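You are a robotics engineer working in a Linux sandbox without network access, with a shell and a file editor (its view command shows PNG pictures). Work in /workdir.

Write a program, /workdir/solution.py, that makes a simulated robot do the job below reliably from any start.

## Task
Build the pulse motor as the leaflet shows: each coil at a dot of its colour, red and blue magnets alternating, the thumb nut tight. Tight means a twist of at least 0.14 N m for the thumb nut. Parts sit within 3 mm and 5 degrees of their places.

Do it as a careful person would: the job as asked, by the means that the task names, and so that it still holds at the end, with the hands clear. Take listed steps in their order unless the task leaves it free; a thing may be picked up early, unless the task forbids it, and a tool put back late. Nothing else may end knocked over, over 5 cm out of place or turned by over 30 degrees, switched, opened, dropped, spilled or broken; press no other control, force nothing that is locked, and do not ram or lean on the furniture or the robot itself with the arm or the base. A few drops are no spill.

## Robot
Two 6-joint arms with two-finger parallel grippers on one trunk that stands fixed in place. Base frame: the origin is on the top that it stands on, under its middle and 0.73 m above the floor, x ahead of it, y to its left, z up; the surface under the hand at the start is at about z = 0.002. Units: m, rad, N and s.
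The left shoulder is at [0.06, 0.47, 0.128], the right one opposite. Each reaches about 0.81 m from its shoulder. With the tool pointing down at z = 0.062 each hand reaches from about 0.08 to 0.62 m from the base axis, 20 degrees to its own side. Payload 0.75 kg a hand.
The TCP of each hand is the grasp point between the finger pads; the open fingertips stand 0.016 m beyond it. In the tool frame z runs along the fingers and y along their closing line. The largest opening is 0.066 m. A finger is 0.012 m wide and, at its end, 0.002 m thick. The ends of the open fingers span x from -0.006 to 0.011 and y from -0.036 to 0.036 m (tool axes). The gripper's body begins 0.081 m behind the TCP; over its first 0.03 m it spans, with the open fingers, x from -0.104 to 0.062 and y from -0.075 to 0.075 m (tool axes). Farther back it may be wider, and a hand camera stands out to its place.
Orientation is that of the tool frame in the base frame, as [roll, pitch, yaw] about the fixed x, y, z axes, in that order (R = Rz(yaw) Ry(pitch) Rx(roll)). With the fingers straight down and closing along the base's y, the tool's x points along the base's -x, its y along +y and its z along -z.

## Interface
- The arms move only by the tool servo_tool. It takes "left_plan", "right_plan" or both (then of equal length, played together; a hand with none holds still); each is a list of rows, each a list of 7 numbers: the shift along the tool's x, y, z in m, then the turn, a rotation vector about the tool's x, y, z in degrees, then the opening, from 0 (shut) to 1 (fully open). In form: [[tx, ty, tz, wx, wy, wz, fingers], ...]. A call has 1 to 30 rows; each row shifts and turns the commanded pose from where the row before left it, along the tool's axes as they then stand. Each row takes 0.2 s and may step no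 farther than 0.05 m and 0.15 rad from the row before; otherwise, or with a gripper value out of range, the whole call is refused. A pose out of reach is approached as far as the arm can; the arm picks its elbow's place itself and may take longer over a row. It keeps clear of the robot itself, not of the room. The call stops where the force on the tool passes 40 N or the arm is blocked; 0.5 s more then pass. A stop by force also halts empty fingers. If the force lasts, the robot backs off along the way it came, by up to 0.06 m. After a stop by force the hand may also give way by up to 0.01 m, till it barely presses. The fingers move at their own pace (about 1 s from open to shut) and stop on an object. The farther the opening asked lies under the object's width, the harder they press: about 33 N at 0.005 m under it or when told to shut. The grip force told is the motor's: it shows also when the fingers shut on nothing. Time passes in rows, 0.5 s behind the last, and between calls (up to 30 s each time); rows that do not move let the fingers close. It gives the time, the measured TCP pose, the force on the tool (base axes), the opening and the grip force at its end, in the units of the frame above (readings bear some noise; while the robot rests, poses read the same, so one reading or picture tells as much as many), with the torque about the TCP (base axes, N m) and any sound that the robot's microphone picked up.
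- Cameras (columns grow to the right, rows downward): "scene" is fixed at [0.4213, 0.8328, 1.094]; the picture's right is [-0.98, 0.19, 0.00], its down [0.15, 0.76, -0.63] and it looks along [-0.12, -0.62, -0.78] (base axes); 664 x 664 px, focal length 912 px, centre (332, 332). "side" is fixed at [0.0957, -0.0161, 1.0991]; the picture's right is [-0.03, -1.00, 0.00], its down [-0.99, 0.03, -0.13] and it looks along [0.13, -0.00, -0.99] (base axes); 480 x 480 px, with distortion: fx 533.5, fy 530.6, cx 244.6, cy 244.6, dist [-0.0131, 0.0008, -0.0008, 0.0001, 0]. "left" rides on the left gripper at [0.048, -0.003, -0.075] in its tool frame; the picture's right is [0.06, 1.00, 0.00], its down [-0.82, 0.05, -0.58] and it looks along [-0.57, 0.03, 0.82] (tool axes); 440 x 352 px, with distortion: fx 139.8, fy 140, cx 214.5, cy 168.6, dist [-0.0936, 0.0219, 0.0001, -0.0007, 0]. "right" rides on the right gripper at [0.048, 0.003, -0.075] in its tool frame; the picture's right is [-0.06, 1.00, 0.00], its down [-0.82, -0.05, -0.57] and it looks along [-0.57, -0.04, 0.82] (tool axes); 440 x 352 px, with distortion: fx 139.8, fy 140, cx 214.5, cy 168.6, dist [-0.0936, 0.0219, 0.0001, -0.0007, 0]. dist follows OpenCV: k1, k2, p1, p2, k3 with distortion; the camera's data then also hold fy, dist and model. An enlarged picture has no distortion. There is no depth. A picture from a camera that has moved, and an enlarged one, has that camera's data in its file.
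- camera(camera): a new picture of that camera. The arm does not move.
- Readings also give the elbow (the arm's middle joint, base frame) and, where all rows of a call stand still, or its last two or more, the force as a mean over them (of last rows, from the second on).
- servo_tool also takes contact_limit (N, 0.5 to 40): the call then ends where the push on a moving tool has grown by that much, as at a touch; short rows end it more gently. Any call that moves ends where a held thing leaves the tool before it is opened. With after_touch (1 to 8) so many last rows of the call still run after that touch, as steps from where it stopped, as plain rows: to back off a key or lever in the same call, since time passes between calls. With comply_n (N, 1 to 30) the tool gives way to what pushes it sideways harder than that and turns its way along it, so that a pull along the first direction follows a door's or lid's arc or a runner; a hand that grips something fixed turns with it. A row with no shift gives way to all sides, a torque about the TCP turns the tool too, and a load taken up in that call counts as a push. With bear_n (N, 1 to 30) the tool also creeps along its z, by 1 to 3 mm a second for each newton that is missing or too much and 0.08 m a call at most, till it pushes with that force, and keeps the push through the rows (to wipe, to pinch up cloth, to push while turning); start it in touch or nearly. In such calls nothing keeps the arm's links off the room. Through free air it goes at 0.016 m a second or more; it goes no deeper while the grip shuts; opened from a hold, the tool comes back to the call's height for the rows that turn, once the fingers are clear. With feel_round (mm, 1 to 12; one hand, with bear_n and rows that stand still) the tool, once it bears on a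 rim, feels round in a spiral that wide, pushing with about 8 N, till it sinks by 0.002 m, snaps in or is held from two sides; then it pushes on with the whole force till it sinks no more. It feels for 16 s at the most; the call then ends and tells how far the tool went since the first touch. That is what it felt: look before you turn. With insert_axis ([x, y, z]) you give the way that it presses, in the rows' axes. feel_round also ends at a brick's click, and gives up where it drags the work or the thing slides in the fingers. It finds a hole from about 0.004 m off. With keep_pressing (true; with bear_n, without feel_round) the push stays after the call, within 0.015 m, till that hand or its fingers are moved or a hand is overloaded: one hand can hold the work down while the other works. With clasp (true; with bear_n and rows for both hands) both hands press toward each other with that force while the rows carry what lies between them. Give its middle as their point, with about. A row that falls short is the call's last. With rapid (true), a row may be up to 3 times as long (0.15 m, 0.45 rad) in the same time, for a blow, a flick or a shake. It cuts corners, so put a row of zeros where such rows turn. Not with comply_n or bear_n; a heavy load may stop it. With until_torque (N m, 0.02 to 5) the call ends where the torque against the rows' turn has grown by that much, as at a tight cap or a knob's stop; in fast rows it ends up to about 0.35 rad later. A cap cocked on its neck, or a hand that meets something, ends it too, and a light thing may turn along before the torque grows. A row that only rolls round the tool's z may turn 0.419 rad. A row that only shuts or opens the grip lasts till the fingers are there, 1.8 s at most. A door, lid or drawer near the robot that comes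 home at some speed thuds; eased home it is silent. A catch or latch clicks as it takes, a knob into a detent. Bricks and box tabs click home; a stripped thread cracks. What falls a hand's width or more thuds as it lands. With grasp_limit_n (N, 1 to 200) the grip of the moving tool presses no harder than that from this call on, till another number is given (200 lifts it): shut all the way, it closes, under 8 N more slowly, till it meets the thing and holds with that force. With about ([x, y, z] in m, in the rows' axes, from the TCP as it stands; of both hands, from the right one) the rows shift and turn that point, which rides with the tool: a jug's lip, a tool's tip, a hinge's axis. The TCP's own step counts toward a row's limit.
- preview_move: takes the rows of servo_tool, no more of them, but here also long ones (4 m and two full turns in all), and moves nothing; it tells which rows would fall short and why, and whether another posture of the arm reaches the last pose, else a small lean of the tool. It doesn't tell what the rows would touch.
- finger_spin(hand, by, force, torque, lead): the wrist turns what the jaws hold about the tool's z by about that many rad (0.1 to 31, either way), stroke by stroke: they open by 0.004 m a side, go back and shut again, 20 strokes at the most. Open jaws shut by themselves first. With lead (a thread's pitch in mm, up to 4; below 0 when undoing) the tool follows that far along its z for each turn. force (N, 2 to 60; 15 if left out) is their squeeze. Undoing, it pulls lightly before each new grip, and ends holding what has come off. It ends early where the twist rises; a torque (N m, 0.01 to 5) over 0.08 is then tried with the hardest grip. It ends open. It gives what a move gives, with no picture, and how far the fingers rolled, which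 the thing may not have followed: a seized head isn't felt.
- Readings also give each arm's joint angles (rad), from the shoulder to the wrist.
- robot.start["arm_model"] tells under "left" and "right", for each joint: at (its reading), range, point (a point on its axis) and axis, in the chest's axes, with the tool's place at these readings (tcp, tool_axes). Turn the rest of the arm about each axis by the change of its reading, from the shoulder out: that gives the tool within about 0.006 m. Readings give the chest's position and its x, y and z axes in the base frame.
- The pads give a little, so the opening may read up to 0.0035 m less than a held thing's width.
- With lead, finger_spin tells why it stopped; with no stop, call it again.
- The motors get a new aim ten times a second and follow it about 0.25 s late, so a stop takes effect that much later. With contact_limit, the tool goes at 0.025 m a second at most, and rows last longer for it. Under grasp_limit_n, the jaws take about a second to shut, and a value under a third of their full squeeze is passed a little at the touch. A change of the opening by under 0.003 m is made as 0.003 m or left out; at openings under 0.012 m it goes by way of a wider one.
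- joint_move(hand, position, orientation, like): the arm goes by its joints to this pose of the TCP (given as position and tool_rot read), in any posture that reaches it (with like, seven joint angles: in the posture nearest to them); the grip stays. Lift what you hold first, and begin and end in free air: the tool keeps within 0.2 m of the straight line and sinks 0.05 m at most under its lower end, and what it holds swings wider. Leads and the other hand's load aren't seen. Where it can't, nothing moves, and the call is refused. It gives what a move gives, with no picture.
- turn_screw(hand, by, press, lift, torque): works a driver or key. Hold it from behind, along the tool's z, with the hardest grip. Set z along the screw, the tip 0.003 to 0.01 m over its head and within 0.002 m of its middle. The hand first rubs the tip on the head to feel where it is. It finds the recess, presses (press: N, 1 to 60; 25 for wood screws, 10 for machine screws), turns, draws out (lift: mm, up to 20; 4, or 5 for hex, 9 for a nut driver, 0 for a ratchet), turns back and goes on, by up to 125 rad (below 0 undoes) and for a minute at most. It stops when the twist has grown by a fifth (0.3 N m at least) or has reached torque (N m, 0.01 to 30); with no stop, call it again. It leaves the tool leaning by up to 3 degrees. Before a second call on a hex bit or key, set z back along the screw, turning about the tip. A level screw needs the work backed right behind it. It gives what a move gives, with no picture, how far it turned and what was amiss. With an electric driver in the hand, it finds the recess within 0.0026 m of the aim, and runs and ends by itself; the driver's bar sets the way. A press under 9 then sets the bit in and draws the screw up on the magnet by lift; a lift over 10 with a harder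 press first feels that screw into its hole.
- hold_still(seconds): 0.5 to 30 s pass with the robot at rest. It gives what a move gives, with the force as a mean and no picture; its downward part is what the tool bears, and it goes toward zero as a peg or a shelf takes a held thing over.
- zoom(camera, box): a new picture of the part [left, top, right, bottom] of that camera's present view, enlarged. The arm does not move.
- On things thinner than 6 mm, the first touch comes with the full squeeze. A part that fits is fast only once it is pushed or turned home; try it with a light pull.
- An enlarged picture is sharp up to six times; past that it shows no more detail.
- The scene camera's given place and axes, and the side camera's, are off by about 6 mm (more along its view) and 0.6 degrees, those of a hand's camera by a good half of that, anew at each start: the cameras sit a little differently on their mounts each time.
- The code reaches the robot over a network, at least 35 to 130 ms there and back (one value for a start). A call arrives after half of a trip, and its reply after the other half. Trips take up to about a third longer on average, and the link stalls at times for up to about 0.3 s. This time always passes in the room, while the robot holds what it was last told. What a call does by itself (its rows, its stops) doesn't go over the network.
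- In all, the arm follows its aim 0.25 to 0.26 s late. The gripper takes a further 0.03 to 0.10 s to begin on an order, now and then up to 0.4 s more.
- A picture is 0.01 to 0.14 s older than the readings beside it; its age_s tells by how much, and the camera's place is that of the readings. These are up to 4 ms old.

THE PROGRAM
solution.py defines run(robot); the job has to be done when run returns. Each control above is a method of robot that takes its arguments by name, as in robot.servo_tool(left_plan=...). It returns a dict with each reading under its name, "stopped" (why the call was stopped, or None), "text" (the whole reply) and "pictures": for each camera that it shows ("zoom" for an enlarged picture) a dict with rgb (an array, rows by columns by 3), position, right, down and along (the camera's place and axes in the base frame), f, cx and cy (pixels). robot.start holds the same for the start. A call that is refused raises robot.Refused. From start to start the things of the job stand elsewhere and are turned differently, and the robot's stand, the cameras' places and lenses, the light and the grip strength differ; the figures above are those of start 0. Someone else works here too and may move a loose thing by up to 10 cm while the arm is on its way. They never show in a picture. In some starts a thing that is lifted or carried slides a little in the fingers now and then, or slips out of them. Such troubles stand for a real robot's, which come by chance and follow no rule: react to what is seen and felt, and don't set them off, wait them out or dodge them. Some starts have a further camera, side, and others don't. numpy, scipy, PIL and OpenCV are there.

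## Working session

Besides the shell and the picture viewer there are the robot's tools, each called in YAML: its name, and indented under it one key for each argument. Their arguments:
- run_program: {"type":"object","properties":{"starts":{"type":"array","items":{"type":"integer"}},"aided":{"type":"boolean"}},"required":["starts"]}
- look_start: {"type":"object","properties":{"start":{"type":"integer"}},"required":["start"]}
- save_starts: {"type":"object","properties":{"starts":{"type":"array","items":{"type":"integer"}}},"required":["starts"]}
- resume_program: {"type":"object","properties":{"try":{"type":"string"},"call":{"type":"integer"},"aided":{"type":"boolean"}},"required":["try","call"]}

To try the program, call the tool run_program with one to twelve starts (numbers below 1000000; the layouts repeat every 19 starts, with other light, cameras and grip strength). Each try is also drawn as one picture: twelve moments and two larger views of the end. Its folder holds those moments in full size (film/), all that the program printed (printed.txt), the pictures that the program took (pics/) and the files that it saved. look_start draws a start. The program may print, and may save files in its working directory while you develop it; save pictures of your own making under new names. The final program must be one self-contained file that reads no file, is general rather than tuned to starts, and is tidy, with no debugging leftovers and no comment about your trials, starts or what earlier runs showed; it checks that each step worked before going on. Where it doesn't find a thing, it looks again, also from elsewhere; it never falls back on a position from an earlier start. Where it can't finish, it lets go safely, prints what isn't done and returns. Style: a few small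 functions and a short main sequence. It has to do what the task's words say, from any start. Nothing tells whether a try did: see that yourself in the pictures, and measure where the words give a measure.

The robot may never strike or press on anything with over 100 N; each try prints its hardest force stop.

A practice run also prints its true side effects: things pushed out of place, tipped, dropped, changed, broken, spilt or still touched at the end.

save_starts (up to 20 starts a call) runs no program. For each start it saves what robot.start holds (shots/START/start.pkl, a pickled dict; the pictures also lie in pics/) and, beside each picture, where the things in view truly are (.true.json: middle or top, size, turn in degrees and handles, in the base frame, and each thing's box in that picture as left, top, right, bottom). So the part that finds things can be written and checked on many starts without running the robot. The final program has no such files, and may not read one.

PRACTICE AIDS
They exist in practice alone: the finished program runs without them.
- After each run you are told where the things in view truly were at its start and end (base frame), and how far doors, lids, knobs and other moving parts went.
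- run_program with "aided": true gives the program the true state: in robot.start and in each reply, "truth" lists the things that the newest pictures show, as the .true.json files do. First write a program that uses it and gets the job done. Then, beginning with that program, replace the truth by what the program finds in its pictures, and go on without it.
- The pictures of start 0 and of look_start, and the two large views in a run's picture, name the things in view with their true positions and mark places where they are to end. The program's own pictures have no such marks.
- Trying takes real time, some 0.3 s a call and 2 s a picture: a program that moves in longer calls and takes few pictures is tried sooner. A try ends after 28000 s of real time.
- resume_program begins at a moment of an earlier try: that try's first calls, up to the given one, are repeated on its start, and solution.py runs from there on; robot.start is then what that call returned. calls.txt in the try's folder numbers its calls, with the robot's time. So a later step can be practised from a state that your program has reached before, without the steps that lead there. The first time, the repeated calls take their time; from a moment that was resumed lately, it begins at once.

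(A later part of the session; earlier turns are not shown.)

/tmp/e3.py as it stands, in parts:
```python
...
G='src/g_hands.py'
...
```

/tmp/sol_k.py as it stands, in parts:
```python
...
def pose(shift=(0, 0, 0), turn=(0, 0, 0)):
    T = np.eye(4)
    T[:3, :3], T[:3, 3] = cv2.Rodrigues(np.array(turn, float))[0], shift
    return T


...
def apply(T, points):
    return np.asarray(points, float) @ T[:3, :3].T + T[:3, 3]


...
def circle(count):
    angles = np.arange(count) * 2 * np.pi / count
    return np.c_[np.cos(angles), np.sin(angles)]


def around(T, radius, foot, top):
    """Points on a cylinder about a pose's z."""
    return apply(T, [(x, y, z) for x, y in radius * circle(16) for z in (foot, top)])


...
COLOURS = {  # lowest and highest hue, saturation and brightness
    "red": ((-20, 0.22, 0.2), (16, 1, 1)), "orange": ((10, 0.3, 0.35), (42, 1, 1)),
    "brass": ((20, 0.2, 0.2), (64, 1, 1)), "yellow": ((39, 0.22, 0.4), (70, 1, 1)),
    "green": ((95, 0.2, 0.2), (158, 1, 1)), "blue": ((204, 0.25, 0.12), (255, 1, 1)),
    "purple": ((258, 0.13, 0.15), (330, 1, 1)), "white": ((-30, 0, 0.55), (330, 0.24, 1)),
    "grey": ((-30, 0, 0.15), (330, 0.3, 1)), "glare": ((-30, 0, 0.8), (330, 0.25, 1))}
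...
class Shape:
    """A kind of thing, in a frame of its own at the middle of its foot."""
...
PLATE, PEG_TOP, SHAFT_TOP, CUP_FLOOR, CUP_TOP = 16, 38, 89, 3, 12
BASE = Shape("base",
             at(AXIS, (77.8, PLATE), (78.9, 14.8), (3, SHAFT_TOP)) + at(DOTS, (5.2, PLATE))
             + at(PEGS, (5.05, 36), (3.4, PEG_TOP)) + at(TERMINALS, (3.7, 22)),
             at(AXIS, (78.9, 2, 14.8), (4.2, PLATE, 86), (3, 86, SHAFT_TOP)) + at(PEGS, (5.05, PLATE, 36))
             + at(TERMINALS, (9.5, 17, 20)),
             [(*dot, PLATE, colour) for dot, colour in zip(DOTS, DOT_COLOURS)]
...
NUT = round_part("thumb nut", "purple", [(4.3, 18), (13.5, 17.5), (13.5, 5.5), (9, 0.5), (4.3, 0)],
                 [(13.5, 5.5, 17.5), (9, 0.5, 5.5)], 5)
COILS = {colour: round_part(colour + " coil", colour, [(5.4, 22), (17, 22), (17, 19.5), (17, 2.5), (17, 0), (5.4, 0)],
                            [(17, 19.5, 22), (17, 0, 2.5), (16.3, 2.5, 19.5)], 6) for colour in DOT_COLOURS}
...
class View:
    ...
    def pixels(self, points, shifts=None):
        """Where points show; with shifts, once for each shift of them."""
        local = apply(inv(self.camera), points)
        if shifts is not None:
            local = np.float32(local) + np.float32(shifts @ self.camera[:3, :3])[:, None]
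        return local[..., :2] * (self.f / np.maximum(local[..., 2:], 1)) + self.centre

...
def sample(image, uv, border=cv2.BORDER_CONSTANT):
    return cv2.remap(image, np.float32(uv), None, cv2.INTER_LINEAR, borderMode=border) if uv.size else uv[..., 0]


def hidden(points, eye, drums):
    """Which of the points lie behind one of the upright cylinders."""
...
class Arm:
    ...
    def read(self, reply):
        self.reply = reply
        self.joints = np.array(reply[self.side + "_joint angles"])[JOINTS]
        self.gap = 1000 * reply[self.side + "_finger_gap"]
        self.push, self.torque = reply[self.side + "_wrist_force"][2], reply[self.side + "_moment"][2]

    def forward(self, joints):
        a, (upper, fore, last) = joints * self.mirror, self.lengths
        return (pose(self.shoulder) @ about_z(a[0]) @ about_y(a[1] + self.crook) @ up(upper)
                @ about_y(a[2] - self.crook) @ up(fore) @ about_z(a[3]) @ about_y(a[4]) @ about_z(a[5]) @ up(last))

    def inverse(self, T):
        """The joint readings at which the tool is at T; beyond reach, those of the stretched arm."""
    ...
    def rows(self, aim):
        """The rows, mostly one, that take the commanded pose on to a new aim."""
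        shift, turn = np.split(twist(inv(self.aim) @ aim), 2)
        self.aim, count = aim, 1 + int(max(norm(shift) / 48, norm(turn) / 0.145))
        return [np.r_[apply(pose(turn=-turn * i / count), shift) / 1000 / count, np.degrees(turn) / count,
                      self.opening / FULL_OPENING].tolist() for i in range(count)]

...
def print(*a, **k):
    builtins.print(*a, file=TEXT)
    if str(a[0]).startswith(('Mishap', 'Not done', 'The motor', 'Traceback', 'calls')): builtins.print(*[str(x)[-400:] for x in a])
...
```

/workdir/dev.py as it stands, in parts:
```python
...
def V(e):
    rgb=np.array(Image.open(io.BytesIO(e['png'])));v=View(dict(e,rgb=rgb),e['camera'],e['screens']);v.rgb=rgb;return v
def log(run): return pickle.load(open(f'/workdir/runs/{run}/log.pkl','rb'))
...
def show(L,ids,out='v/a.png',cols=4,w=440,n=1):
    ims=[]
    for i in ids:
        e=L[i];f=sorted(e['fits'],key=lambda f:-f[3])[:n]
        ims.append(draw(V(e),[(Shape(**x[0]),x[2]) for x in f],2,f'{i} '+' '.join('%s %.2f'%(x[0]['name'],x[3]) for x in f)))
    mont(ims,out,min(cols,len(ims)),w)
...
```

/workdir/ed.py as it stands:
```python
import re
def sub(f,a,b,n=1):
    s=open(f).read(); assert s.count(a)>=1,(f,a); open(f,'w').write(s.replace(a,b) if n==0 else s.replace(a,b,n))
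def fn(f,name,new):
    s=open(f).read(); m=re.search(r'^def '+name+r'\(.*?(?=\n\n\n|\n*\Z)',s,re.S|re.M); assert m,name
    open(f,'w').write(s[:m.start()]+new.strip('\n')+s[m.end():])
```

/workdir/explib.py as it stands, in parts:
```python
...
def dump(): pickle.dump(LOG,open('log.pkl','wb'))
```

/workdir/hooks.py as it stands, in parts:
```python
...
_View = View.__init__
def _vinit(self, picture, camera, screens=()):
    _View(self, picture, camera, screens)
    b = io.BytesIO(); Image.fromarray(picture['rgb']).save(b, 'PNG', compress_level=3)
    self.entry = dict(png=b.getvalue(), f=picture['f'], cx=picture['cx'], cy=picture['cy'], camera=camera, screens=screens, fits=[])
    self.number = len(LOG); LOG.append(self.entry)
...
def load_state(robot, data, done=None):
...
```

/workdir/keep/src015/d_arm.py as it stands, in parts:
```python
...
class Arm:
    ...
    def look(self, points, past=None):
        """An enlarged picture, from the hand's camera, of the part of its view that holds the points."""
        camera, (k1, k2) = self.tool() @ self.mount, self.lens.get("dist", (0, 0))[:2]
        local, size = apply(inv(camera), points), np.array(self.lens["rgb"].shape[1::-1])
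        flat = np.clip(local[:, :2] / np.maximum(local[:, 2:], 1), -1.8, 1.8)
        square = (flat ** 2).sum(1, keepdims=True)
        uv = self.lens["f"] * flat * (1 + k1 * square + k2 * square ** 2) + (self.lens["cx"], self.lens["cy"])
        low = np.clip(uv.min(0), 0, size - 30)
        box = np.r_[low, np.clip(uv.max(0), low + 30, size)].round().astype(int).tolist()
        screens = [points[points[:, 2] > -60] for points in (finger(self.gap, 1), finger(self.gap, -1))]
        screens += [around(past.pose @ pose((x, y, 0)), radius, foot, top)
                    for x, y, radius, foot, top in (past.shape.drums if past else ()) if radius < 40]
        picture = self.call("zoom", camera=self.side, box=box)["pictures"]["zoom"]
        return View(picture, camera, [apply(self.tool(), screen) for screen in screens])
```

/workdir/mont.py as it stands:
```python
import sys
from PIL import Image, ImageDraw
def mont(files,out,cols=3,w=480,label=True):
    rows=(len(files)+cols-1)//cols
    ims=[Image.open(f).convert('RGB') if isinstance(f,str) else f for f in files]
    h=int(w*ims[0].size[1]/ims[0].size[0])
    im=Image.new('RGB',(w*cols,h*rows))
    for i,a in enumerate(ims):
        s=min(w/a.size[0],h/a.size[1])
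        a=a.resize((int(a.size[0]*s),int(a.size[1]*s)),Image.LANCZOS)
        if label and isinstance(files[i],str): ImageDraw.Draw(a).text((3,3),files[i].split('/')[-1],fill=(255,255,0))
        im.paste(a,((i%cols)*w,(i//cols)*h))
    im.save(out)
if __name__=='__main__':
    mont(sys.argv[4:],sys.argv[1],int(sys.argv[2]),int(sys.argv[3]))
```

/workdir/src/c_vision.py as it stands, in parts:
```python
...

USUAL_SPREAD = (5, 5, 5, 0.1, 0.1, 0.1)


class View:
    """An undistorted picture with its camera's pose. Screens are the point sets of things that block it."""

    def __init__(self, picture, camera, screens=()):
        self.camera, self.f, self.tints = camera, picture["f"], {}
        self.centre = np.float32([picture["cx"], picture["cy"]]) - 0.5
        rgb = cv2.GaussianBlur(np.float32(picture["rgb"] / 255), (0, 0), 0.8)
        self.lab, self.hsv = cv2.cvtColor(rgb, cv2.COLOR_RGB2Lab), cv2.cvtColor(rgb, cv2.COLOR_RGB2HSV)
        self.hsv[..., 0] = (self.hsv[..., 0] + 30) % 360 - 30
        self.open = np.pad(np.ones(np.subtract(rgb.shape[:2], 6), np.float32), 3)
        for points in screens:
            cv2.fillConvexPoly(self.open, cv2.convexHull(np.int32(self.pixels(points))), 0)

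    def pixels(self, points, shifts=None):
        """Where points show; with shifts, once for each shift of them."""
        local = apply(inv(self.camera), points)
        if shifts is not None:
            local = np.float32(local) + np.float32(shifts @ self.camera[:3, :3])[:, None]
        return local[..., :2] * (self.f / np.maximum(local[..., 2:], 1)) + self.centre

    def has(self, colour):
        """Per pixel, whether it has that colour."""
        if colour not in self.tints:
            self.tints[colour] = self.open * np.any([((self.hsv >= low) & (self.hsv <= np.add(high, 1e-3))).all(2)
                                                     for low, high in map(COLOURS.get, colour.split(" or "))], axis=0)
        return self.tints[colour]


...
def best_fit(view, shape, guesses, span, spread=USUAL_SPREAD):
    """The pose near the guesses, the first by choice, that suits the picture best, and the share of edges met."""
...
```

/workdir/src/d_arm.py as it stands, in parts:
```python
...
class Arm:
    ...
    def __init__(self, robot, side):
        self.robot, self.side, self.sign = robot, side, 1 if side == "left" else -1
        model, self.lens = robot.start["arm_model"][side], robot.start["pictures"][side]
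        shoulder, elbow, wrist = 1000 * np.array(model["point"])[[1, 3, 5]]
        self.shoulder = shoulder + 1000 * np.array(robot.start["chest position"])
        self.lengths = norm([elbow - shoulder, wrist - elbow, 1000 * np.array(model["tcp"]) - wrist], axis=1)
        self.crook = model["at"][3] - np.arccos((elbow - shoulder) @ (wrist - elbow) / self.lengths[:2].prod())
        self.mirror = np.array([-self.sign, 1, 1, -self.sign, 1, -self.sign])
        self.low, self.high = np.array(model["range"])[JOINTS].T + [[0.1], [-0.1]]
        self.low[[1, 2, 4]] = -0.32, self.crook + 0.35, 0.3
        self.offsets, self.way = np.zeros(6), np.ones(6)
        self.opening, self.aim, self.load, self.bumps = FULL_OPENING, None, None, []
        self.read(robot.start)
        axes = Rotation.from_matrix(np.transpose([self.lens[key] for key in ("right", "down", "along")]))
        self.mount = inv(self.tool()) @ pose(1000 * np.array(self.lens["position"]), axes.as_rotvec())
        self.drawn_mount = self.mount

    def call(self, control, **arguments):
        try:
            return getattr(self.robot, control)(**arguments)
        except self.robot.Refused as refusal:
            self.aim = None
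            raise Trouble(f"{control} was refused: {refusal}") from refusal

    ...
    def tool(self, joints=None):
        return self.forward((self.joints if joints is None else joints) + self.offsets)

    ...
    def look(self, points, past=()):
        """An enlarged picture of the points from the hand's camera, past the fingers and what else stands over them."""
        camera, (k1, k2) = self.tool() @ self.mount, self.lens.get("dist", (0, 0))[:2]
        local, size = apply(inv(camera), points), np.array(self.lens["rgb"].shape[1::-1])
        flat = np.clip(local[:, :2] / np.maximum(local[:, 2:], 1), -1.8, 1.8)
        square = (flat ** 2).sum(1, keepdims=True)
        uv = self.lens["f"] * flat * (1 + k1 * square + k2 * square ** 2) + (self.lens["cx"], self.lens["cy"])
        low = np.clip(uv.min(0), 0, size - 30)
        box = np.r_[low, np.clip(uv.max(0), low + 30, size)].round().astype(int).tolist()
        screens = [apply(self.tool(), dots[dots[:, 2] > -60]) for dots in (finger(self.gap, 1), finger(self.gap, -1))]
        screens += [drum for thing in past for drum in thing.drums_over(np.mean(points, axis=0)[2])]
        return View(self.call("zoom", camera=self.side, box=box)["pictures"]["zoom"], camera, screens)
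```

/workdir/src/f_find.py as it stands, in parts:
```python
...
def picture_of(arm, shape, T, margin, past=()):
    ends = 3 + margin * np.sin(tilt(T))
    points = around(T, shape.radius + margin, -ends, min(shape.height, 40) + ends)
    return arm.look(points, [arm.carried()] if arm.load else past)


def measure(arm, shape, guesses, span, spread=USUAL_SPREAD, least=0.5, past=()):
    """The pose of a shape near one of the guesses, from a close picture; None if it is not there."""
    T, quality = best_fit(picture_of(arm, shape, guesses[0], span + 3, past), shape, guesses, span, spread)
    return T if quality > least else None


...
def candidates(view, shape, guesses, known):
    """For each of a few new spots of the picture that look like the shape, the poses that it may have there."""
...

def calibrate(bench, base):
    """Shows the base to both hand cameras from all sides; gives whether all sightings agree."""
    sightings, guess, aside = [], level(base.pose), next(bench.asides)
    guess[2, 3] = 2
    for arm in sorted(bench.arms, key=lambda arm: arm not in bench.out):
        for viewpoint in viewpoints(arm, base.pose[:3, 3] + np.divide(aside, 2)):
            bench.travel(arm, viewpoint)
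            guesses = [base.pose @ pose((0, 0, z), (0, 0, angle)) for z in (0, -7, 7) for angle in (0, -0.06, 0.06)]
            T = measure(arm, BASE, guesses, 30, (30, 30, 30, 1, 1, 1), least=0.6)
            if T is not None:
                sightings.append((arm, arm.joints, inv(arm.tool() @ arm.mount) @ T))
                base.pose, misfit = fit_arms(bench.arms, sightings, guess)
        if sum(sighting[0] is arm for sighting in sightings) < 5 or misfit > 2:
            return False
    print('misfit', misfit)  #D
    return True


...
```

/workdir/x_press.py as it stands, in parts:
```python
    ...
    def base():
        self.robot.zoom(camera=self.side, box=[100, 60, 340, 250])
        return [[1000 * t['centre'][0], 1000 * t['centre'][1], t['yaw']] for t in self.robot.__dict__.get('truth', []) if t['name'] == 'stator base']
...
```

View /workdir/v/a.png

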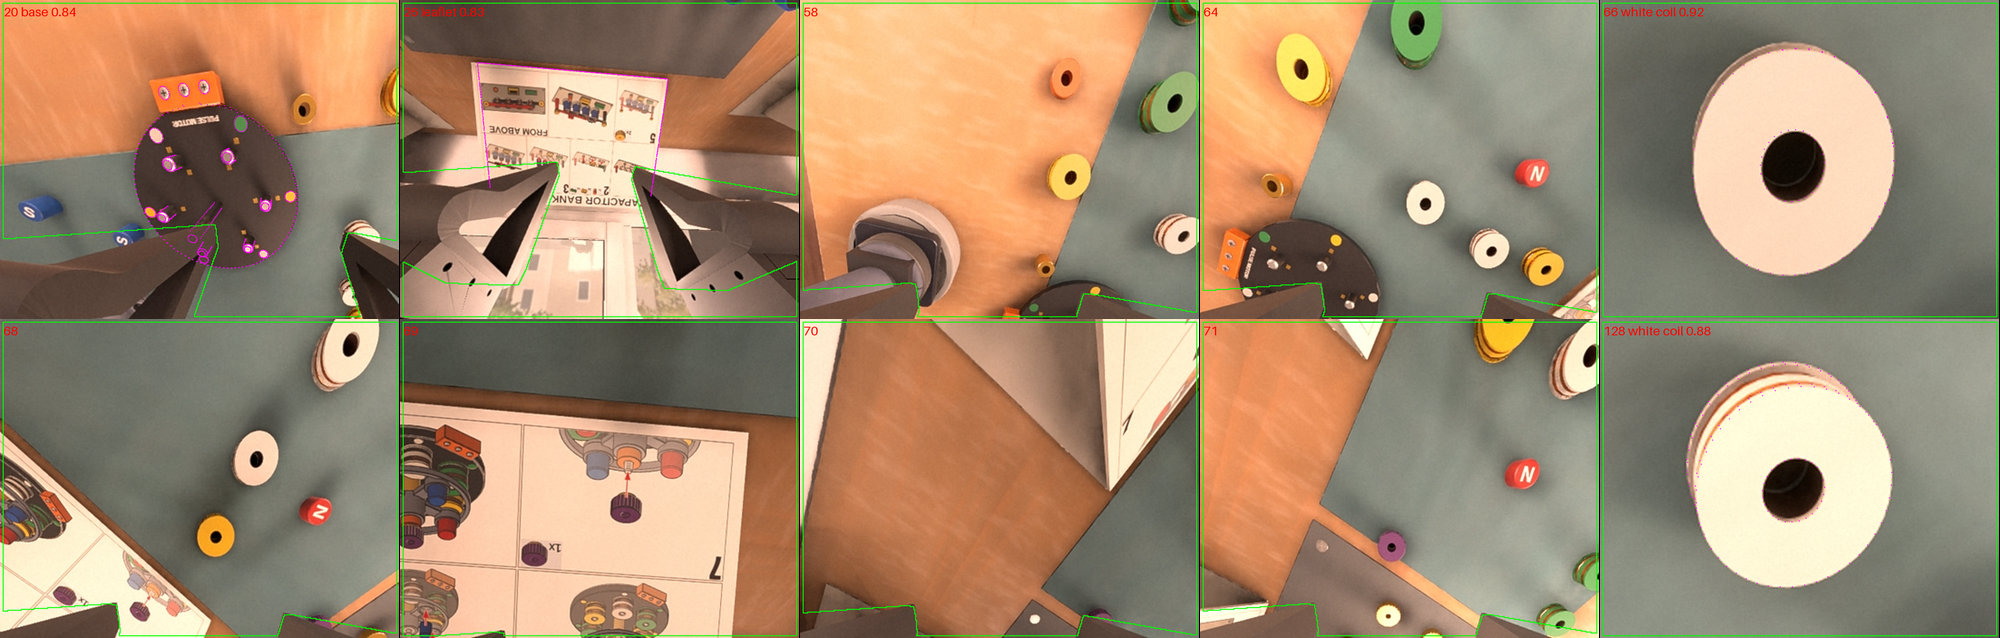

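```bash
cd /workdir && cat > ana15.py <<'E'
from dev import *
from multiprocessing import Pool
P=np.array([(*(r*c),PLATE) for r in (18,26,34,62) for c in circle(24)])
def job(run):
    L=log(run); out=[]
    for i,e in enumerate(L[:40]):
        for s,g,T,q in e['fits']:
            if s['name']=='base' and q>.7:
                v=V(e); uv=v.pixels(apply(T,P))[None]; ok=sample(v.open,uv)[0]>.9
                c=np.median(sample(cv2.GaussianBlur(np.float32(v.rgb),(0,0),2),uv)[0][ok],axis=0); out.append([c[0]/c[1],c[2]/c[1],c[1]])
    out=np.array(out)[-14:]
    return run,np.median(out[:7],0),out[:7].std(0)[:2],np.median(out[7:],0),out[7:].std(0)[:2]
runs=[os.path.basename(d) for d in sorted(glob.glob('runs/03[013]_*'))] if (os:=__import__('os')) else 0
with Pool(4) as p:
    for r in p.imap(job,runs): print(*r)
E
nproc; free -g | head -2; time python3 ana15.py
```

```text
2
               total        used        free      shared  buff/cache   available
Mem:               3           0           2           0           0           3
030_start61 [ 1.05  0.9  54.53] [0.01 0.  ] [ 1.    0.92 46.28] [0.   0.01]
030_start63 [ 1.06  0.9  60.94] [0.   0.01] [ 1.1   0.9  42.58] [0.01 0.01]
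030_start66 [ 1.03  0.99 47.55] [0.   0.01] [ 1.02  1.   64.72] [0. 0.]
030_start67 [ 1.03  0.98 34.7 ] [0.   0.01] [ 1.03  0.96 34.37] [0.01 0.01]
030_start68 [ 1.03  0.95 52.15] [0.01 0.01] [ 0.97  0.98 51.97] [0.03 0.02]
030_start69 [ 1.    0.99 73.1 ] [0.02 0.01] [ 1.04  0.97 50.51] [0.01 0.02]
030_start70 [ 0.97  1.01 93.2 ] [0.01 0.01] [ 1.05  0.99 61.27] [0.   0.01]
030_start71 [ 0.99  0.96 54.85] [0.02 0.01] [ 1.02  0.94 45.99] [0.   0.01]
030_start72 [ 1.01  0.94 81.9 ] [0.01 0.01] [ 1.03  0.94 56.81] [0.01 0.01]
030_start73 [ 1.08  0.98 65.3 ] [0.01 0.01] [ 1.07  0.99 52.78] [0.   0.01]
030_start74 [  1.01   0.96 102.15] [0.01 0.01] [ 1.06  0.93 59.8 ] [0.01 0.01]
030_start75 [ 0.97  1.04 60.31] [0.01 0.04] [ 1.1   0.96 51.99] [0.01 0.01]
031_start68 [ 1.03  0.94 60.57] [0.   0.01] [ 0.97  0.98 54.06] [0. 0.]
031_start74 [ 1.01  0.95 88.47] [0.01 0.01] [ 1.05  0.91 52.69] [0.01 0.01]
031_start76 [ 1.04  0.93 52.79] [0.01 0.01] [ 1.05  0.89 49.86] [0.01 0.01]
031_start77 [ 1.14  0.88 53.89] [0.01 0.02] [ 1.08  0.91 34.91] [0.01 0.02]
031_start78 [ 0.97  1.03 72.47] [0. 0.] [ 0.96  1.04 54.25] [0.   0.02]
031_start79 [  1.     1.03 102.77] [0.   0.01] [ 1.02  0.99 70.69] [0.01 0.01]
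031_start80 [ 1.02  1.   89.29] [0.01 0.02] [ 0.99  1.01 60.71] [0.01 0.01]
031_start81 [ 0.99  1.03 46.26] [0.   0.01] [ 1.    1.02 47.1 ] [0.01 0.02]
031_start82 [ 0.98  1.   58.4 ] [0.01 0.02] [ 0.92  1.05 55.42] [0.   0.01]
031_start83 [  1.04   0.94 106.19] [0.01 0.01] [ 1.09  0.92 62.51] [0.   0.01]
031_start84 [ 1.03  0.98 61.89] [0.01 0.02] [ 1.01  1.   51.29] [0.   0.01]
031_start85 [ 1.    0.95 58.83] [0.   0.01] [ 1.08  0.92 56.31] [0.   0.01]
033_start86 [ 1.    0.94 69.64] [0.01 0.01] [  1.03   0.97 113.27] [0.   0.01]
033_start87 [ 1.08  0.92 68.38] [0.01 0.01] [ 1.03  0.92 51.22] [0.01 0.01]
033_start88 [ 1.02  0.94 50.4 ] [0.01 0.01] [ 1.06  0.95 40.32] [0.   0.01]
033_start89 [ 1.    0.96 60.66] [0.01 0.02] [ 1.01  0.94 44.19] [0.01 0.01]
033_start90 [ 1.05  0.97 78.64] [0. 0.] [ 1.3   0.86 52.86] [0.01 0.  ]
033_start91 [ 0.99  1.07 42.16] [0.   0.01] [ 0.99  1.05 56.2 ] [0.01 0.01]
033_start92 [ 1.05  0.96 90.93] [0.01 0.01] [ 1.    0.98 49.72] [0.01 0.01]
033_start93 [ 1.02  0.98 67.4 ] [0.02 0.02] [ 1.    1.01 50.09] [0.   0.01]
033_start94 [ 0.99  1.01 65.9 ] [0.   0.01] [ 1.02  0.99 49.29] [0.   0.01]
033_start95 [ 0.99  1.   64.04] [0.01 0.01] [ 0.92  1.02 58.83] [0.   0.01]
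033_start96 [ 1.06  0.98 76.4 ] [0.01 0.01] [ 0.98  1.02 48.01] [0.   0.01]
033_start97 [ 1.04  0.98 86.94] [0.01 0.01] [ 1.    1.01 52.36] [0.01 0.01]
real	0m5.499s
user	0m7.924s
sys	0m1.513s
```

```bash
cd /workdir && grep zoom runs/033_start90/calls.txt | head -3; grep -c zoom runs/033_start90/calls.txt; du -sh runs; df -h . | tail -1; ls runs | cut -d_ -f1 | uniq -c | tr '\n' ' '
```

```text
5 6.0 s zoom
6 13.0 s zoom
8 19.7 s zoom
967
11G	runs
/dev/vda        252G   14G   68G  17% /
      1 002       1 003       1 005       2 006       1 007       1 008       1 009       2 010       1 011       1 012       6 013       8 014       6 015      10 016       1 017       1 018       1 019      10 020      10 021      10 022       1 023       1 024       1 025       1 026      10 027      12 029      12 030      12 031       3 032      12 033 
```

```bash
cd /workdir && ls runs/033_start90/pics | head -6; ls runs/033_start90/pics | wc -l; head -c 700 runs/033_start90/pics/$(ls runs/033_start90/pics | grep json | sed -n 6p); echo; head -12 runs/033_start90/calls.txt
```

```text
000_left.json
000_left.png
000_right.json
000_right.png
000_scene.json
000_scene.png
1964
{"position": [0.2192, -0.084, 0.2775], "right": [-0.2872, 0.9579, -0.0033], "down": [0.7861, 0.2377, 0.5706], "along": [0.5475, 0.1612, -0.8212], "f": 402.5, "cx": 205.3, "cy": 305.4, "age_s": 0.033}
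1 0.9 s joint_move
2 3.5 s servo_tool
3 4.3 s joint_move
4 5.9 s servo_tool
5 6.0 s zoom
6 13.0 s zoom
7 19.6 s servo_tool
8 19.7 s zoom
9 21.8 s servo_tool
10 21.9 s zoom
11 24.2 s servo_tool
12 24.3 s zoom
```

```bash
cd /workdir && cat > ana16.py <<'E'
from dev import *
import os,json
exec(open('hooks.py').read().split("def save_state")[1].split("_run = run")[0].join(["def save_state",""]))
from multiprocessing import Pool
P=np.array([(*(r*c),PLATE) for r in (25,35,60) for c in circle(24)])
def job(run):
    L=log(run); 
    if not os.path.exists(f'runs/{run}/s0.pkl'): return []
    try: b=load_state(None,open(f'runs/{run}/s0.pkl','rb').read())
    except Exception as e: return []
    J=sorted(glob.glob(f'runs/{run}/pics/*zoom*.json'),key=lambda f:int(os.path.basename(f).split('_')[0]))
    if len(J)!=len(L): return []
    grey={0:[],1:[]}; rows=[]
    for i,e in enumerate(L):
        fits=[f for f in e['fits'] if f[3]>.8 and f[0]['name'] not in('leaflet',)]
        if not fits: continue
        p=1000*np.array(json.load(open(J[i]))['position'])
        d=[norm((a.forward(a.inverse(e['camera']@inv(a.mount)))@a.drawn_mount)[:3,3]-p) for a in b.arms]
        if min(d)>1 or max(d)<2: continue
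        k=int(np.argmin(d)); v=V(e); rgb=cv2.GaussianBlur(np.float32(v.rgb/255),(0,0),.8)
        s,g,T,q=fits[0]; s=Shape(**s)
        if s.name=='base':
            uv=v.pixels(apply(T,P))[None]; ok=sample(v.open,uv)[0]>.9
            if len(s.marks)<=12: grey[k].append(np.median(sample(rgb,uv)[0][ok],axis=0))
        spots=np.array([m[:3] for m in s.marks],float); facing=~hidden(spots,apply(inv(T),v.camera[:3,3]),s.drums)
        uv=v.pixels(apply(T,spots))[None]; ok=facing&(sample(v.open,uv)[0]>.9)
        rows.append((run,i,k,s.name,[m[3] for m,o in zip(s.marks,ok) if o],sample(rgb,uv)[0][ok]))
    if not grey[0] or not grey[1]: rows=[r for r in rows if grey[r[2]]]
    return [r+(np.median([g/g[1] for g in grey[r[2]]],axis=0),) for r in rows]
runs=[os.path.basename(d) for d in sorted(glob.glob('runs/03[013]_*')+glob.glob('runs/02[0-279]_*'))]
with Pool(2) as p: R=sum(p.map(job,runs,1),[])
pickle.dump(R,open('cols.pkl','wb')); print(len(R),len({(r[0],r[2]) for r in R}))
E
time python3 ana16.py
```

```text
2887 103
real	0m31.782s
user	0m48.491s
sys	0m3.679s
```

```bash
cd /workdir && cat > ana17.py <<'E'
from dev import *
from collections import defaultdict
R=pickle.load(open('cols.pkl','rb'))
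def hsv(c):
    h=cv2.cvtColor(np.float32(np.minimum(c,1))[None],cv2.COLOR_RGB2HSV)[0]; h[:,0]=(h[:,0]+30)%360-30; return h
def ok(h,col): return any(((h>=COLOURS[c][0])&(h<=np.add(COLOURS[c][1],1e-3))).all() for c in col.split(' or '))
modes={'none':lambda g:1,'neutral':lambda g:g.max()/g,'warm':lambda g:(g/[1.03,1,.97]).max()/(g/[1.03,1,.97])}
for m,f in modes.items():
    S=defaultdict(list);H=defaultdict(list)
    for run,i,k,name,cols,c,g in R:
        if len(c)<3: continue
        h=hsv(c*f(g)); S[name,run,k].append(np.mean([ok(x,col) for x,col in zip(h,cols)]))
        if name!='base' and name!='rotor': H[name,run,k].append(np.median(h[:6],0))
    print(m)
    for name in sorted({k[0] for k in S}):
        a=sorted((np.median(v),k[1][-2:]+'lr'[k[2]]) for k,v in S.items() if k[0]==name and len(v)>1)
        hh=np.array([np.median(v,0) for k,v in H.items() if k[0]==name and len(v)>1] or [[0,0,0]])
        print('  %-12s'%name,' '.join('%.2f:%s'%x for x in a[:4]),'mean %.2f'%np.mean([x[0] for x in a]),hh.min(0),np.median(hh,0),hh.max(0))
E
python3 ana17.py
```

```text
none
  base         0.75:55r 1.00:06r 1.00:20l 1.00:20r mean 1.00 [0 0 0] [0. 0. 0.] [0 0 0]
  blue magnet  0.66:77r 0.81:96r 0.85:21r 0.85:35r mean 0.96 [216.05   0.42   0.28] [219.66   0.63   0.51] [226.05   0.71   0.84]
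  collar       0.67:25r 0.85:93l 0.86:21r 0.86:63l mean 0.96 [17.87  0.58  0.43] [20.69  0.7   0.72] [24.22  0.78  1.  ]
  green coil   0.69:37l 0.73:30r 0.75:42r 0.75:75l mean 0.91 [111.76   0.29   0.38] [128.74   0.46   0.52] [141.22   0.6    0.86]
  red magnet   0.85:59r 0.86:76r 0.89:74r 0.93:78r mean 0.98 [-3.48  0.34  0.28] [3.29 0.69 0.58] [5.99 0.79 0.93]
  rotor        0.96:65l 1.00:06r 1.00:20r 1.00:21r mean 1.00 [0 0 0] [0. 0. 0.] [0 0 0]
  spacer       0.71:59r 0.71:28r 0.79:93l 0.81:61r mean 0.93 [37.01  0.59  0.22] [40.03  0.67  0.55] [44.78  0.73  0.86]
  thumb nut    0.80:74r 0.82:76r 0.85:42r 0.92:78r mean 0.98 [272.34   0.25   0.29] [296.07   0.41   0.41] [319.31   0.47   0.69]
  white coil   0.42:55r 0.61:61l 0.61:96r 0.64:69l mean 0.78 [23.14  0.02  0.56] [40.33  0.09  0.79] [192.08   0.24   0.99]
  yellow coil  0.21:55r 0.38:42r 0.54:50l 0.62:59r mean 0.89 [37.59  0.34  0.55] [46.22  0.74  0.78] [55.61  0.88  1.  ]
neutral
  base         0.95:94l 1.00:06r 1.00:20l 1.00:20r mean 1.00 [0 0 0] [0. 0. 0.] [0 0 0]
  blue magnet  0.84:96r 0.85:21r 0.86:70r 0.86:30r mean 0.98 [217.37   0.45   0.31] [220.39   0.67   0.55] [223.57   0.73   0.93]
  collar       0.67:25r 0.86:21r 0.86:63l 0.92:34l mean 0.96 [18.09  0.55  0.43] [21.22  0.67  0.72] [24.65  0.78  1.  ]
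  green coil   0.17:37l 0.17:94l 0.69:30r 0.79:61r mean 0.90 [131.36   0.33   0.41] [134.45   0.49   0.55] [177.23   0.57   0.9 ]
  red magnet   0.85:59r 0.86:77r 0.89:78r 0.93:23r mean 0.98 [-3.84  0.36  0.28] [2.24 0.67 0.58] [3.33 0.78 0.93]
  rotor        0.96:65l 1.00:06r 1.00:20r 1.00:21r mean 1.00 [0 0 0] [0. 0. 0.] [0 0 0]
  spacer       0.71:59r 0.71:28r 0.78:21r 0.79:93l mean 0.93 [39.33  0.53  0.23] [41.73  0.66  0.55] [46.63  0.74  0.86]
  thumb nut    0.80:74r 0.89:76r 0.92:78r 0.92:28l mean 0.99 [272.86   0.28   0.31] [284.89   0.42   0.44] [300.69   0.48   0.78]
  white coil   0.61:61l 0.61:96r 0.64:69l 0.67:87r mean 0.81 [15.31  0.01  0.57] [76.99  0.03  0.81] [250.95   0.09   0.99]
  yellow coil  0.69:59r 0.71:37l 0.76:20l 0.77:84r mean 0.92 [42.9   0.25  0.57] [47.82  0.71  0.78] [60.3   0.88  1.  ]
warm
  base         0.91:94l 1.00:06r 1.00:20l 1.00:20r mean 1.00 [0 0 0] [0. 0. 0.] [0 0 0]
  blue magnet  0.82:78r 0.84:96r 0.85:21r 0.86:70r mean 0.97 [216.84   0.41   0.29] [220.09   0.65   0.53] [223.79   0.71   0.88]
  collar       0.67:25r 0.86:21r 0.86:63l 0.92:34l mean 0.96 [18.04  0.58  0.46] [20.82  0.69  0.74] [24.23  0.8   1.  ]
  green coil   0.17:94l 0.21:37l 0.65:30r 0.76:75l mean 0.89 [126.02   0.31   0.4 ] [130.58   0.47   0.53] [171.69   0.56   0.87]
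  red magnet   0.85:59r 0.93:23r 0.93:30r 0.93:53r mean 0.99 [-1.33  0.39  0.28] [3.01 0.69 0.6 ] [4.9  0.79 0.93]
  rotor        0.96:65l 1.00:06r 1.00:20r 1.00:21r mean 1.00 [0 0 0] [0. 0. 0.] [0 0 0]
  spacer       0.75:59r 0.79:28r 0.79:93l 0.81:61r mean 0.94 [37.99  0.56  0.24] [40.11  0.68  0.55] [44.66  0.76  0.86]
  thumb nut    0.80:74r 0.82:76r 0.92:78r 0.92:23r mean 0.98 [278.48   0.25   0.3 ] [292.98   0.4    0.42] [308.39   0.47   0.73]
  white coil   0.61:61l 0.61:96r 0.64:69l 0.67:87r mean 0.82 [8.25 0.01 0.6 ] [40.35  0.07  0.81] [248.45   0.14   1.  ]
  yellow coil  0.64:59r 0.71:37l 0.75:25r 0.75:84r mean 0.91 [40.93  0.29  0.57] [46.12  0.73  0.79] [57.6   0.89  1.  ]
```

```bash
cd /workdir && python3 - <<'E'
from dev import *
R=pickle.load(open('cols.pkl','rb'))
for run,i,k,name,cols,c,g in R:
    if run[-2:] in('94','37') and k==0 and name in('green coil',): print(run,i,g,np.median(c[:6],0))
E
```

```text
027_start37 54 [1.05 1.   0.78] [0.6  0.93 0.66]
027_start37 67 [1.05 1.   0.78] [0.63 0.93 0.67]
027_start37 68 [1.05 1.   0.78] [0.62 0.81 0.63]
027_start37 85 [1.05 1.   0.78] [0.56 0.86 0.6 ]
027_start37 86 [1.05 1.   0.78] [0.61 0.84 0.63]
033_start94 69 [1.03 1.   0.76] [0.48 0.78 0.55]
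033_start94 70 [1.03 1.   0.76] [0.36 0.54 0.4 ]
033_start94 88 [1.03 1.   0.76] [0.36 0.51 0.39]
```

```bash
cd /workdir && python3 - <<'E'
from dev import *
R=pickle.load(open('cols.pkl','rb'))
print([(r[1],r[2]) for r in R if r[0]=='033_start94' and r[3]=='base'])
ids=[r[1] for r in R if r[0]=='033_start94' and r[3]=='base' and r[2]==0][:3]
show(log('033_start94'),ids,cols=3,w=330)
E
```

```text
[(66, 0), (78, 0), (83, 0), (84, 0)]
```

View /workdir/v/a.png

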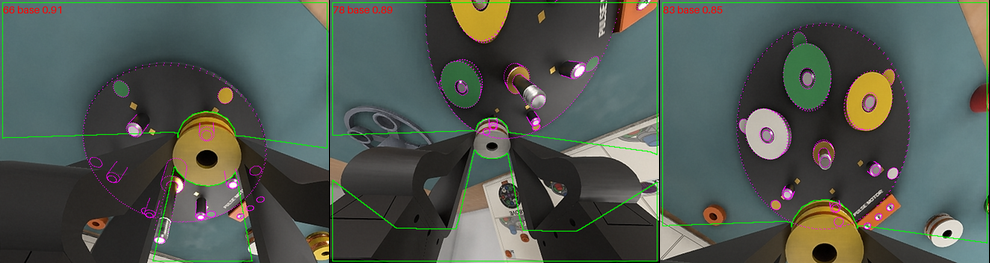

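```bash
cd /workdir && python3 - <<'E'
from ed import *
sub('src/c_vision.py','''    """An undistorted picture with its camera's pose. Screens are the point sets of things that block it."""

    def __init__(self, picture, camera, screens=()):''','''    """An undistorted picture with its camera's pose, point sets that block it, and the colour that grey has in it."""

    def __init__(self, picture, camera, screens, grey):''')
sub('src/c_vision.py','''        rgb = cv2.GaussianBlur(np.float32(picture["rgb"] / 255), (0, 0), 0.8)
        self.lab, self.hsv = cv2.cvtColor(rgb, cv2.COLOR_RGB2Lab), cv2.cvtColor(rgb, cv2.COLOR_RGB2HSV)
''','''        self.rgb = cv2.GaussianBlur(np.float32(picture["rgb"] / 255), (0, 0), 0.8)
        self.lab = cv2.cvtColor(self.rgb, cv2.COLOR_RGB2Lab)
        self.hsv = cv2.cvtColor(np.minimum(self.rgb * np.float32(grey.max() / grey), 1), cv2.COLOR_RGB2HSV)
''')
sub('src/c_vision.py','np.subtract(rgb.shape[:2], 6)','np.subtract(self.rgb.shape[:2], 6)')
sub('src/d_arm.py','''        self.offsets, self.way = np.zeros(6), np.ones(6)
''','''        self.offsets, self.way, self.greys = np.zeros(6), np.ones(6), [np.ones(3)]
''')
sub('src/d_arm.py','''        return View(self.call("zoom", camera=self.side, box=box)["pictures"]["zoom"], camera, screens)
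''','''        picture = self.call("zoom", camera=self.side, box=box)["pictures"]["zoom"]
        return View(picture, camera, screens, np.median(self.greys, axis=0))
''')
sub('src/f_find.py','''def calibrate(bench, base):
    """Shows the base to both hand cameras from all sides; gives whether all sightings agree."""
''','''def plate_colour(view, T):
    """The shares of red, green and blue that the base's grey plate has in a picture."""
    uv = view.pixels(np.vstack([around(T, radius, PLATE, PLATE) for radius in (18, 26, 34, 62)]))[None]
    colour = np.median([(0.5, 0.5, 0.5), *sample(view.rgb, uv)[sample(view.open, uv) > 0.9]], axis=0) + 0.005
    return colour / colour.mean()


def calibrate(bench, base):
    """Shows the base to both hand cameras from all sides; gives whether all sightings agree."""
''')
sub('src/f_find.py','''            T = measure(arm, BASE, guesses, 30, (30, 30, 30, 1, 1, 1), least=0.6)
            if T is not None:
                sightings.append((arm, arm.joints, inv(arm.tool() @ arm.mount) @ T))
''','''            view = picture_of(arm, BASE, base.pose, 33)
            T, quality = best_fit(view, BASE, guesses, 30, (30, 30, 30, 1, 1, 1))
            if quality > 0.6:
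                sightings.append((arm, arm.joints, inv(view.camera) @ T))
                arm.greys.append(plate_colour(view, T))
''')
sub('src/f_find.py',"print('misfit', misfit)  #D","print('misfit', misfit, [(np.median(a.greys, 0), np.std(a.greys[1:], 0)) for a in bench.arms])  #D")
sub('src/f_find.py','''def measure(arm, shape, guesses, span, spread=USUAL_SPREAD, least=0.5, past=()):''','''def measure(arm, shape, guesses, span, least=0.5, past=()):''')
sub('src/f_find.py','''span + 3, past), shape, guesses, span, spread)''','''span + 3, past), shape, guesses, span)''')
sub('src/c_vision.py','''USUAL_SPREAD = (5, 5, 5, 0.1, 0.1, 0.1)


''','')
sub('src/c_vision.py','spread=USUAL_SPREAD','spread=(5, 5, 5, 0.1, 0.1, 0.1)')
sub('hooks.py','''def _vinit(self, picture, camera, screens=()):
    _View(self, picture, camera, screens)''','''def _vinit(self, picture, camera, screens, grey):
    _View(self, picture, camera, screens, grey)''')
sub('hooks.py',"screens=screens, fits=[])","screens=screens, grey=grey, fits=[])")
sub('dev.py',"v=View(dict(e,rgb=rgb),e['camera'],e['screens']);v.rgb=rgb;return v","v=View(dict(e,rgb=rgb),e['camera'],e['screens'],e.get('grey',np.ones(3)));v.soft=v.rgb;v.rgb=rgb;return v")
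E
grep -n 'measure(\|USUAL' src/*.py | cut -c1-140; head -6 src/c_vision.py
python3 - <<'E'
from dev import *
L=log('033_start90'); G=[]
for i in range(18,25):
    v=V(L[i]); v.rgb=v.soft; G.append(plate_colour(v,L[i]['fits'][0][2]))
g=np.median(G,0); print(g,np.std(G,0))
for i,tile in ((64,(240,80,1)),(68,(400,80,1)),(71,(400,240,1))):
  for grey in (np.ones(3),g):
    v=V(dict(L[i],grey=grey))
    print(i,[(s.name,[c[0][:2,3].round().tolist() for c in candidates(v,s,[pose(tile)],[])]) for s in (NUT,COILS['white'],COILS['yellow'])])
E
```

```text
src/f_find.py:23:def measure(arm, shape, guesses, span, least=0.5, past=()):
src/f_find.py:243:        T = measure(arm, host.shape, headings(host.shape, guess), span, least=0.45)
src/g_hands.py:134:    T = measure(arm, part.shape, heights(part.pose), 9, past=bench.motor)
src/g_hands.py:168:    T = measure(arm, part.shape, heights(part.pose), 6)
src/g_hands.py:227:    T = measure(arm, host.shape, [host.pose], 4, least=0.35)
src/g_hands.py:309:    nut.pose = measure(arm, NUT, heights(level(nut.pose)), 6)


# ---------------------------------------------------------------- measuring shapes in pictures

class View:
    """An undistorted picture with its camera's pose, point sets that block it, and the colour that grey has in it."""
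[1.23 0.95 0.82] [0.01 0.   0.01]
64 [('thumb nut', []), ('white coil', [[264.0, 86.0]]), ('yellow coil', [])]
64 [('thumb nut', []), ('white coil', [[264.0, 86.0]]), ('yellow coil', [])]
68 [('thumb nut', []), ('white coil', []), ('yellow coil', [])]
68 [('thumb nut', []), ('white coil', [[342.0, 90.0]]), ('yellow coil', [[405.0, 108.0]])]
71 [('thumb nut', []), ('white coil', []), ('yellow coil', [])]
71 [('thumb nut', [[388.0, 269.0]]), ('white coil', []), ('yellow coil', [])]
```

save_starts:
  starts: [3001,3002,3003,3004,3005,3006,3007,3008,3009,3010,3011,3012,3013,3014,3015,3016,3017,3018,3019,3020]

```text
shots/3001: start.pkl, pics/000_scene.true.json, pics/000_right.true.json, pics/000_left.true.json, pics/000_side.true.json
shots/3002: start.pkl, pics/000_scene.true.json, pics/000_right.true.json, pics/000_left.true.json, pics/000_side.true.json
shots/3003: start.pkl, pics/000_scene.true.json, pics/000_right.true.json, pics/000_left.true.json, pics/000_side.true.json
shots/3004: start.pkl, pics/000_scene.true.json, pics/000_right.true.json, pics/000_left.true.json, pics/000_side.true.json
shots/3005: start.pkl, pics/000_scene.true.json, pics/000_right.true.json, pics/000_left.true.json, pics/000_side.true.json
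shots/3006: start.pkl, pics/000_scene.true.json, pics/000_right.true.json, pics/000_left.true.json, pics/000_side.true.json
shots/3007: start.pkl, pics/000_scene.true.json, pics/000_right.true.json, pics/000_left.true.json, pics/000_side.true.json
shots/3008: start.pkl, pics/000_scene.true.json, pics/000_right.true.json, pics/000_left.true.json, pics/000_side.true.json
shots/3009: start.pkl, pics/000_scene.true.json, pics/000_right.true.json, pics/000_left.true.json, pics/000_side.true.json
shots/3010: start.pkl, pics/000_scene.true.json, pics/000_right.true.json, pics/000_left.true.json, pics/000_side.true.json
shots/3011: start.pkl, pics/000_scene.true.json, pics/000_right.true.json, pics/000_left.true.json, pics/000_side.true.json
shots/3012: start.pkl, pics/000_scene.true.json, pics/000_right.true.json, pics/000_left.true.json, pics/000_side.true.json
shots/3013: start.pkl, pics/000_scene.true.json, pics/000_right.true.json, pics/000_left.true.json, pics/000_side.true.json
shots/3014: start.pkl, pics/000_scene.true.json, pics/000_right.true.json, pics/000_left.true.json, pics/000_side.true.json
shots/3015: start.pkl, pics/000_scene.true.json, pics/000_right.true.json, pics/000_left.true.json, pics/000_side.true.json
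shots/3016: start.pkl, pics/000_scene.true.json, pics/000_right.true.json, pics/000_left.true.json, pics/000_side.true.json
shots/3017: start.pkl, pics/000_scene.true.json, pics/000_right.true.json, pics/000_left.true.json, pics/000_side.true.json
shots/3018: start.pkl, pics/000_scene.true.json, pics/000_right.true.json, pics/000_left.true.json, pics/000_side.true.json
shots/3019: start.pkl, pics/000_scene.true.json, pics/000_right.true.json, pics/000_left.true.json, pics/000_side.true.json
shots/3020: start.pkl, pics/000_scene.true.json, pics/000_right.true.json, pics/000_left.true.json, pics/000_side.true.json
```

```bash
cd /workdir; ls shots/3001 shots/3001/pics
```

```text
shots/3001:
pics
start.pkl

shots/3001/pics:
000_left.json
000_left.png
000_left.true.json
000_right.json
000_right.png
000_right.true.json
000_scene.json
000_scene.png
000_scene.true.json
000_side.json
000_side.png
000_side.true.json
```

save_starts:
  starts: [3021,3022,3023,3024,3025,3026,3027,3028,3029,3030,3031,3032,3033,3034,3035,3036,3037,3038,3039,3040]

```text
shots/3021: start.pkl, pics/000_scene.true.json, pics/000_right.true.json, pics/000_left.true.json, pics/000_side.true.json
shots/3022: start.pkl, pics/000_scene.true.json, pics/000_right.true.json, pics/000_left.true.json, pics/000_side.true.json
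shots/3023: start.pkl, pics/000_scene.true.json, pics/000_right.true.json, pics/000_left.true.json, pics/000_side.true.json
shots/3024: start.pkl, pics/000_scene.true.json, pics/000_right.true.json, pics/000_left.true.json, pics/000_side.true.json
shots/3025: start.pkl, pics/000_scene.true.json, pics/000_right.true.json, pics/000_left.true.json, pics/000_side.true.json
shots/3026: start.pkl, pics/000_scene.true.json, pics/000_right.true.json, pics/000_left.true.json, pics/000_side.true.json
shots/3027: start.pkl, pics/000_scene.true.json, pics/000_right.true.json, pics/000_left.true.json, pics/000_side.true.json
shots/3028: start.pkl, pics/000_scene.true.json, pics/000_right.true.json, pics/000_left.true.json, pics/000_side.true.json
shots/3029: start.pkl, pics/000_scene.true.json, pics/000_right.true.json, pics/000_left.true.json, pics/000_side.true.json
shots/3030: start.pkl, pics/000_scene.true.json, pics/000_right.true.json, pics/000_left.true.json, pics/000_side.true.json
shots/3031: start.pkl, pics/000_scene.true.json, pics/000_right.true.json, pics/000_left.true.json, pics/000_side.true.json
shots/3032: start.pkl, pics/000_scene.true.json, pics/000_right.true.json, pics/000_left.true.json, pics/000_side.true.json
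shots/3033: start.pkl, pics/000_scene.true.json, pics/000_right.true.json, pics/000_left.true.json, pics/000_side.true.json
shots/3034: start.pkl, pics/000_scene.true.json, pics/000_right.true.json, pics/000_left.true.json, pics/000_side.true.json
shots/3035: start.pkl, pics/000_scene.true.json, pics/000_right.true.json, pics/000_left.true.json, pics/000_side.true.json
shots/3036: start.pkl, pics/000_scene.true.json, pics/000_right.true.json, pics/000_left.true.json, pics/000_side.true.json
shots/3037: start.pkl, pics/000_scene.true.json, pics/000_right.true.json, pics/000_left.true.json, pics/000_side.true.json
shots/3038: start.pkl, pics/000_scene.true.json, pics/000_right.true.json, pics/000_left.true.json, pics/000_side.true.json
shots/3039: start.pkl, pics/000_scene.true.json, pics/000_right.true.json, pics/000_left.true.json, pics/000_side.true.json
shots/3040: start.pkl, pics/000_scene.true.json, pics/000_right.true.json, pics/000_left.true.json, pics/000_side.true.json
```

save_starts:
  starts: [3041,3042,3043,3044,3045,3046,3047,3048,3049,3050,3051,3052,3053,3054,3055,3056,3057,3058,3059,3060]

```text
shots/3041: start.pkl, pics/000_scene.true.json, pics/000_right.true.json, pics/000_left.true.json, pics/000_side.true.json
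shots/3042: start.pkl, pics/000_scene.true.json, pics/000_right.true.json, pics/000_left.true.json, pics/000_side.true.json
shots/3043: start.pkl, pics/000_scene.true.json, pics/000_right.true.json, pics/000_left.true.json, pics/000_side.true.json
shots/3044: start.pkl, pics/000_scene.true.json, pics/000_right.true.json, pics/000_left.true.json, pics/000_side.true.json
shots/3045: start.pkl, pics/000_scene.true.json, pics/000_right.true.json, pics/000_left.true.json, pics/000_side.true.json
shots/3046: start.pkl, pics/000_scene.true.json, pics/000_right.true.json, pics/000_left.true.json, pics/000_side.true.json
shots/3047: start.pkl, pics/000_scene.true.json, pics/000_right.true.json, pics/000_left.true.json, pics/000_side.true.json
shots/3048: start.pkl, pics/000_scene.true.json, pics/000_right.true.json, pics/000_left.true.json, pics/000_side.true.json
shots/3049: start.pkl, pics/000_scene.true.json, pics/000_right.true.json, pics/000_left.true.json, pics/000_side.true.json
shots/3050: start.pkl, pics/000_scene.true.json, pics/000_right.true.json, pics/000_left.true.json, pics/000_side.true.json
shots/3051: start.pkl, pics/000_scene.true.json, pics/000_right.true.json, pics/000_left.true.json, pics/000_side.true.json
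shots/3052: start.pkl, pics/000_scene.true.json, pics/000_right.true.json, pics/000_left.true.json, pics/000_side.true.json
shots/3053: start.pkl, pics/000_scene.true.json, pics/000_right.true.json, pics/000_left.true.json, pics/000_side.true.json
shots/3054: start.pkl, pics/000_scene.true.json, pics/000_right.true.json, pics/000_left.true.json, pics/000_side.true.json
shots/3055: start.pkl, pics/000_scene.true.json, pics/000_right.true.json, pics/000_left.true.json, pics/000_side.true.json
shots/3056: start.pkl, pics/000_scene.true.json, pics/000_right.true.json, pics/000_left.true.json, pics/000_side.true.json
shots/3057: start.pkl, pics/000_scene.true.json, pics/000_right.true.json, pics/000_left.true.json, pics/000_side.true.json
shots/3058: start.pkl, pics/000_scene.true.json, pics/000_right.true.json, pics/000_left.true.json, pics/000_side.true.json
shots/3059: start.pkl, pics/000_scene.true.json, pics/000_right.true.json, pics/000_left.true.json, pics/000_side.true.json
shots/3060: start.pkl, pics/000_scene.true.json, pics/000_right.true.json, pics/000_left.true.json, pics/000_side.true.json
```

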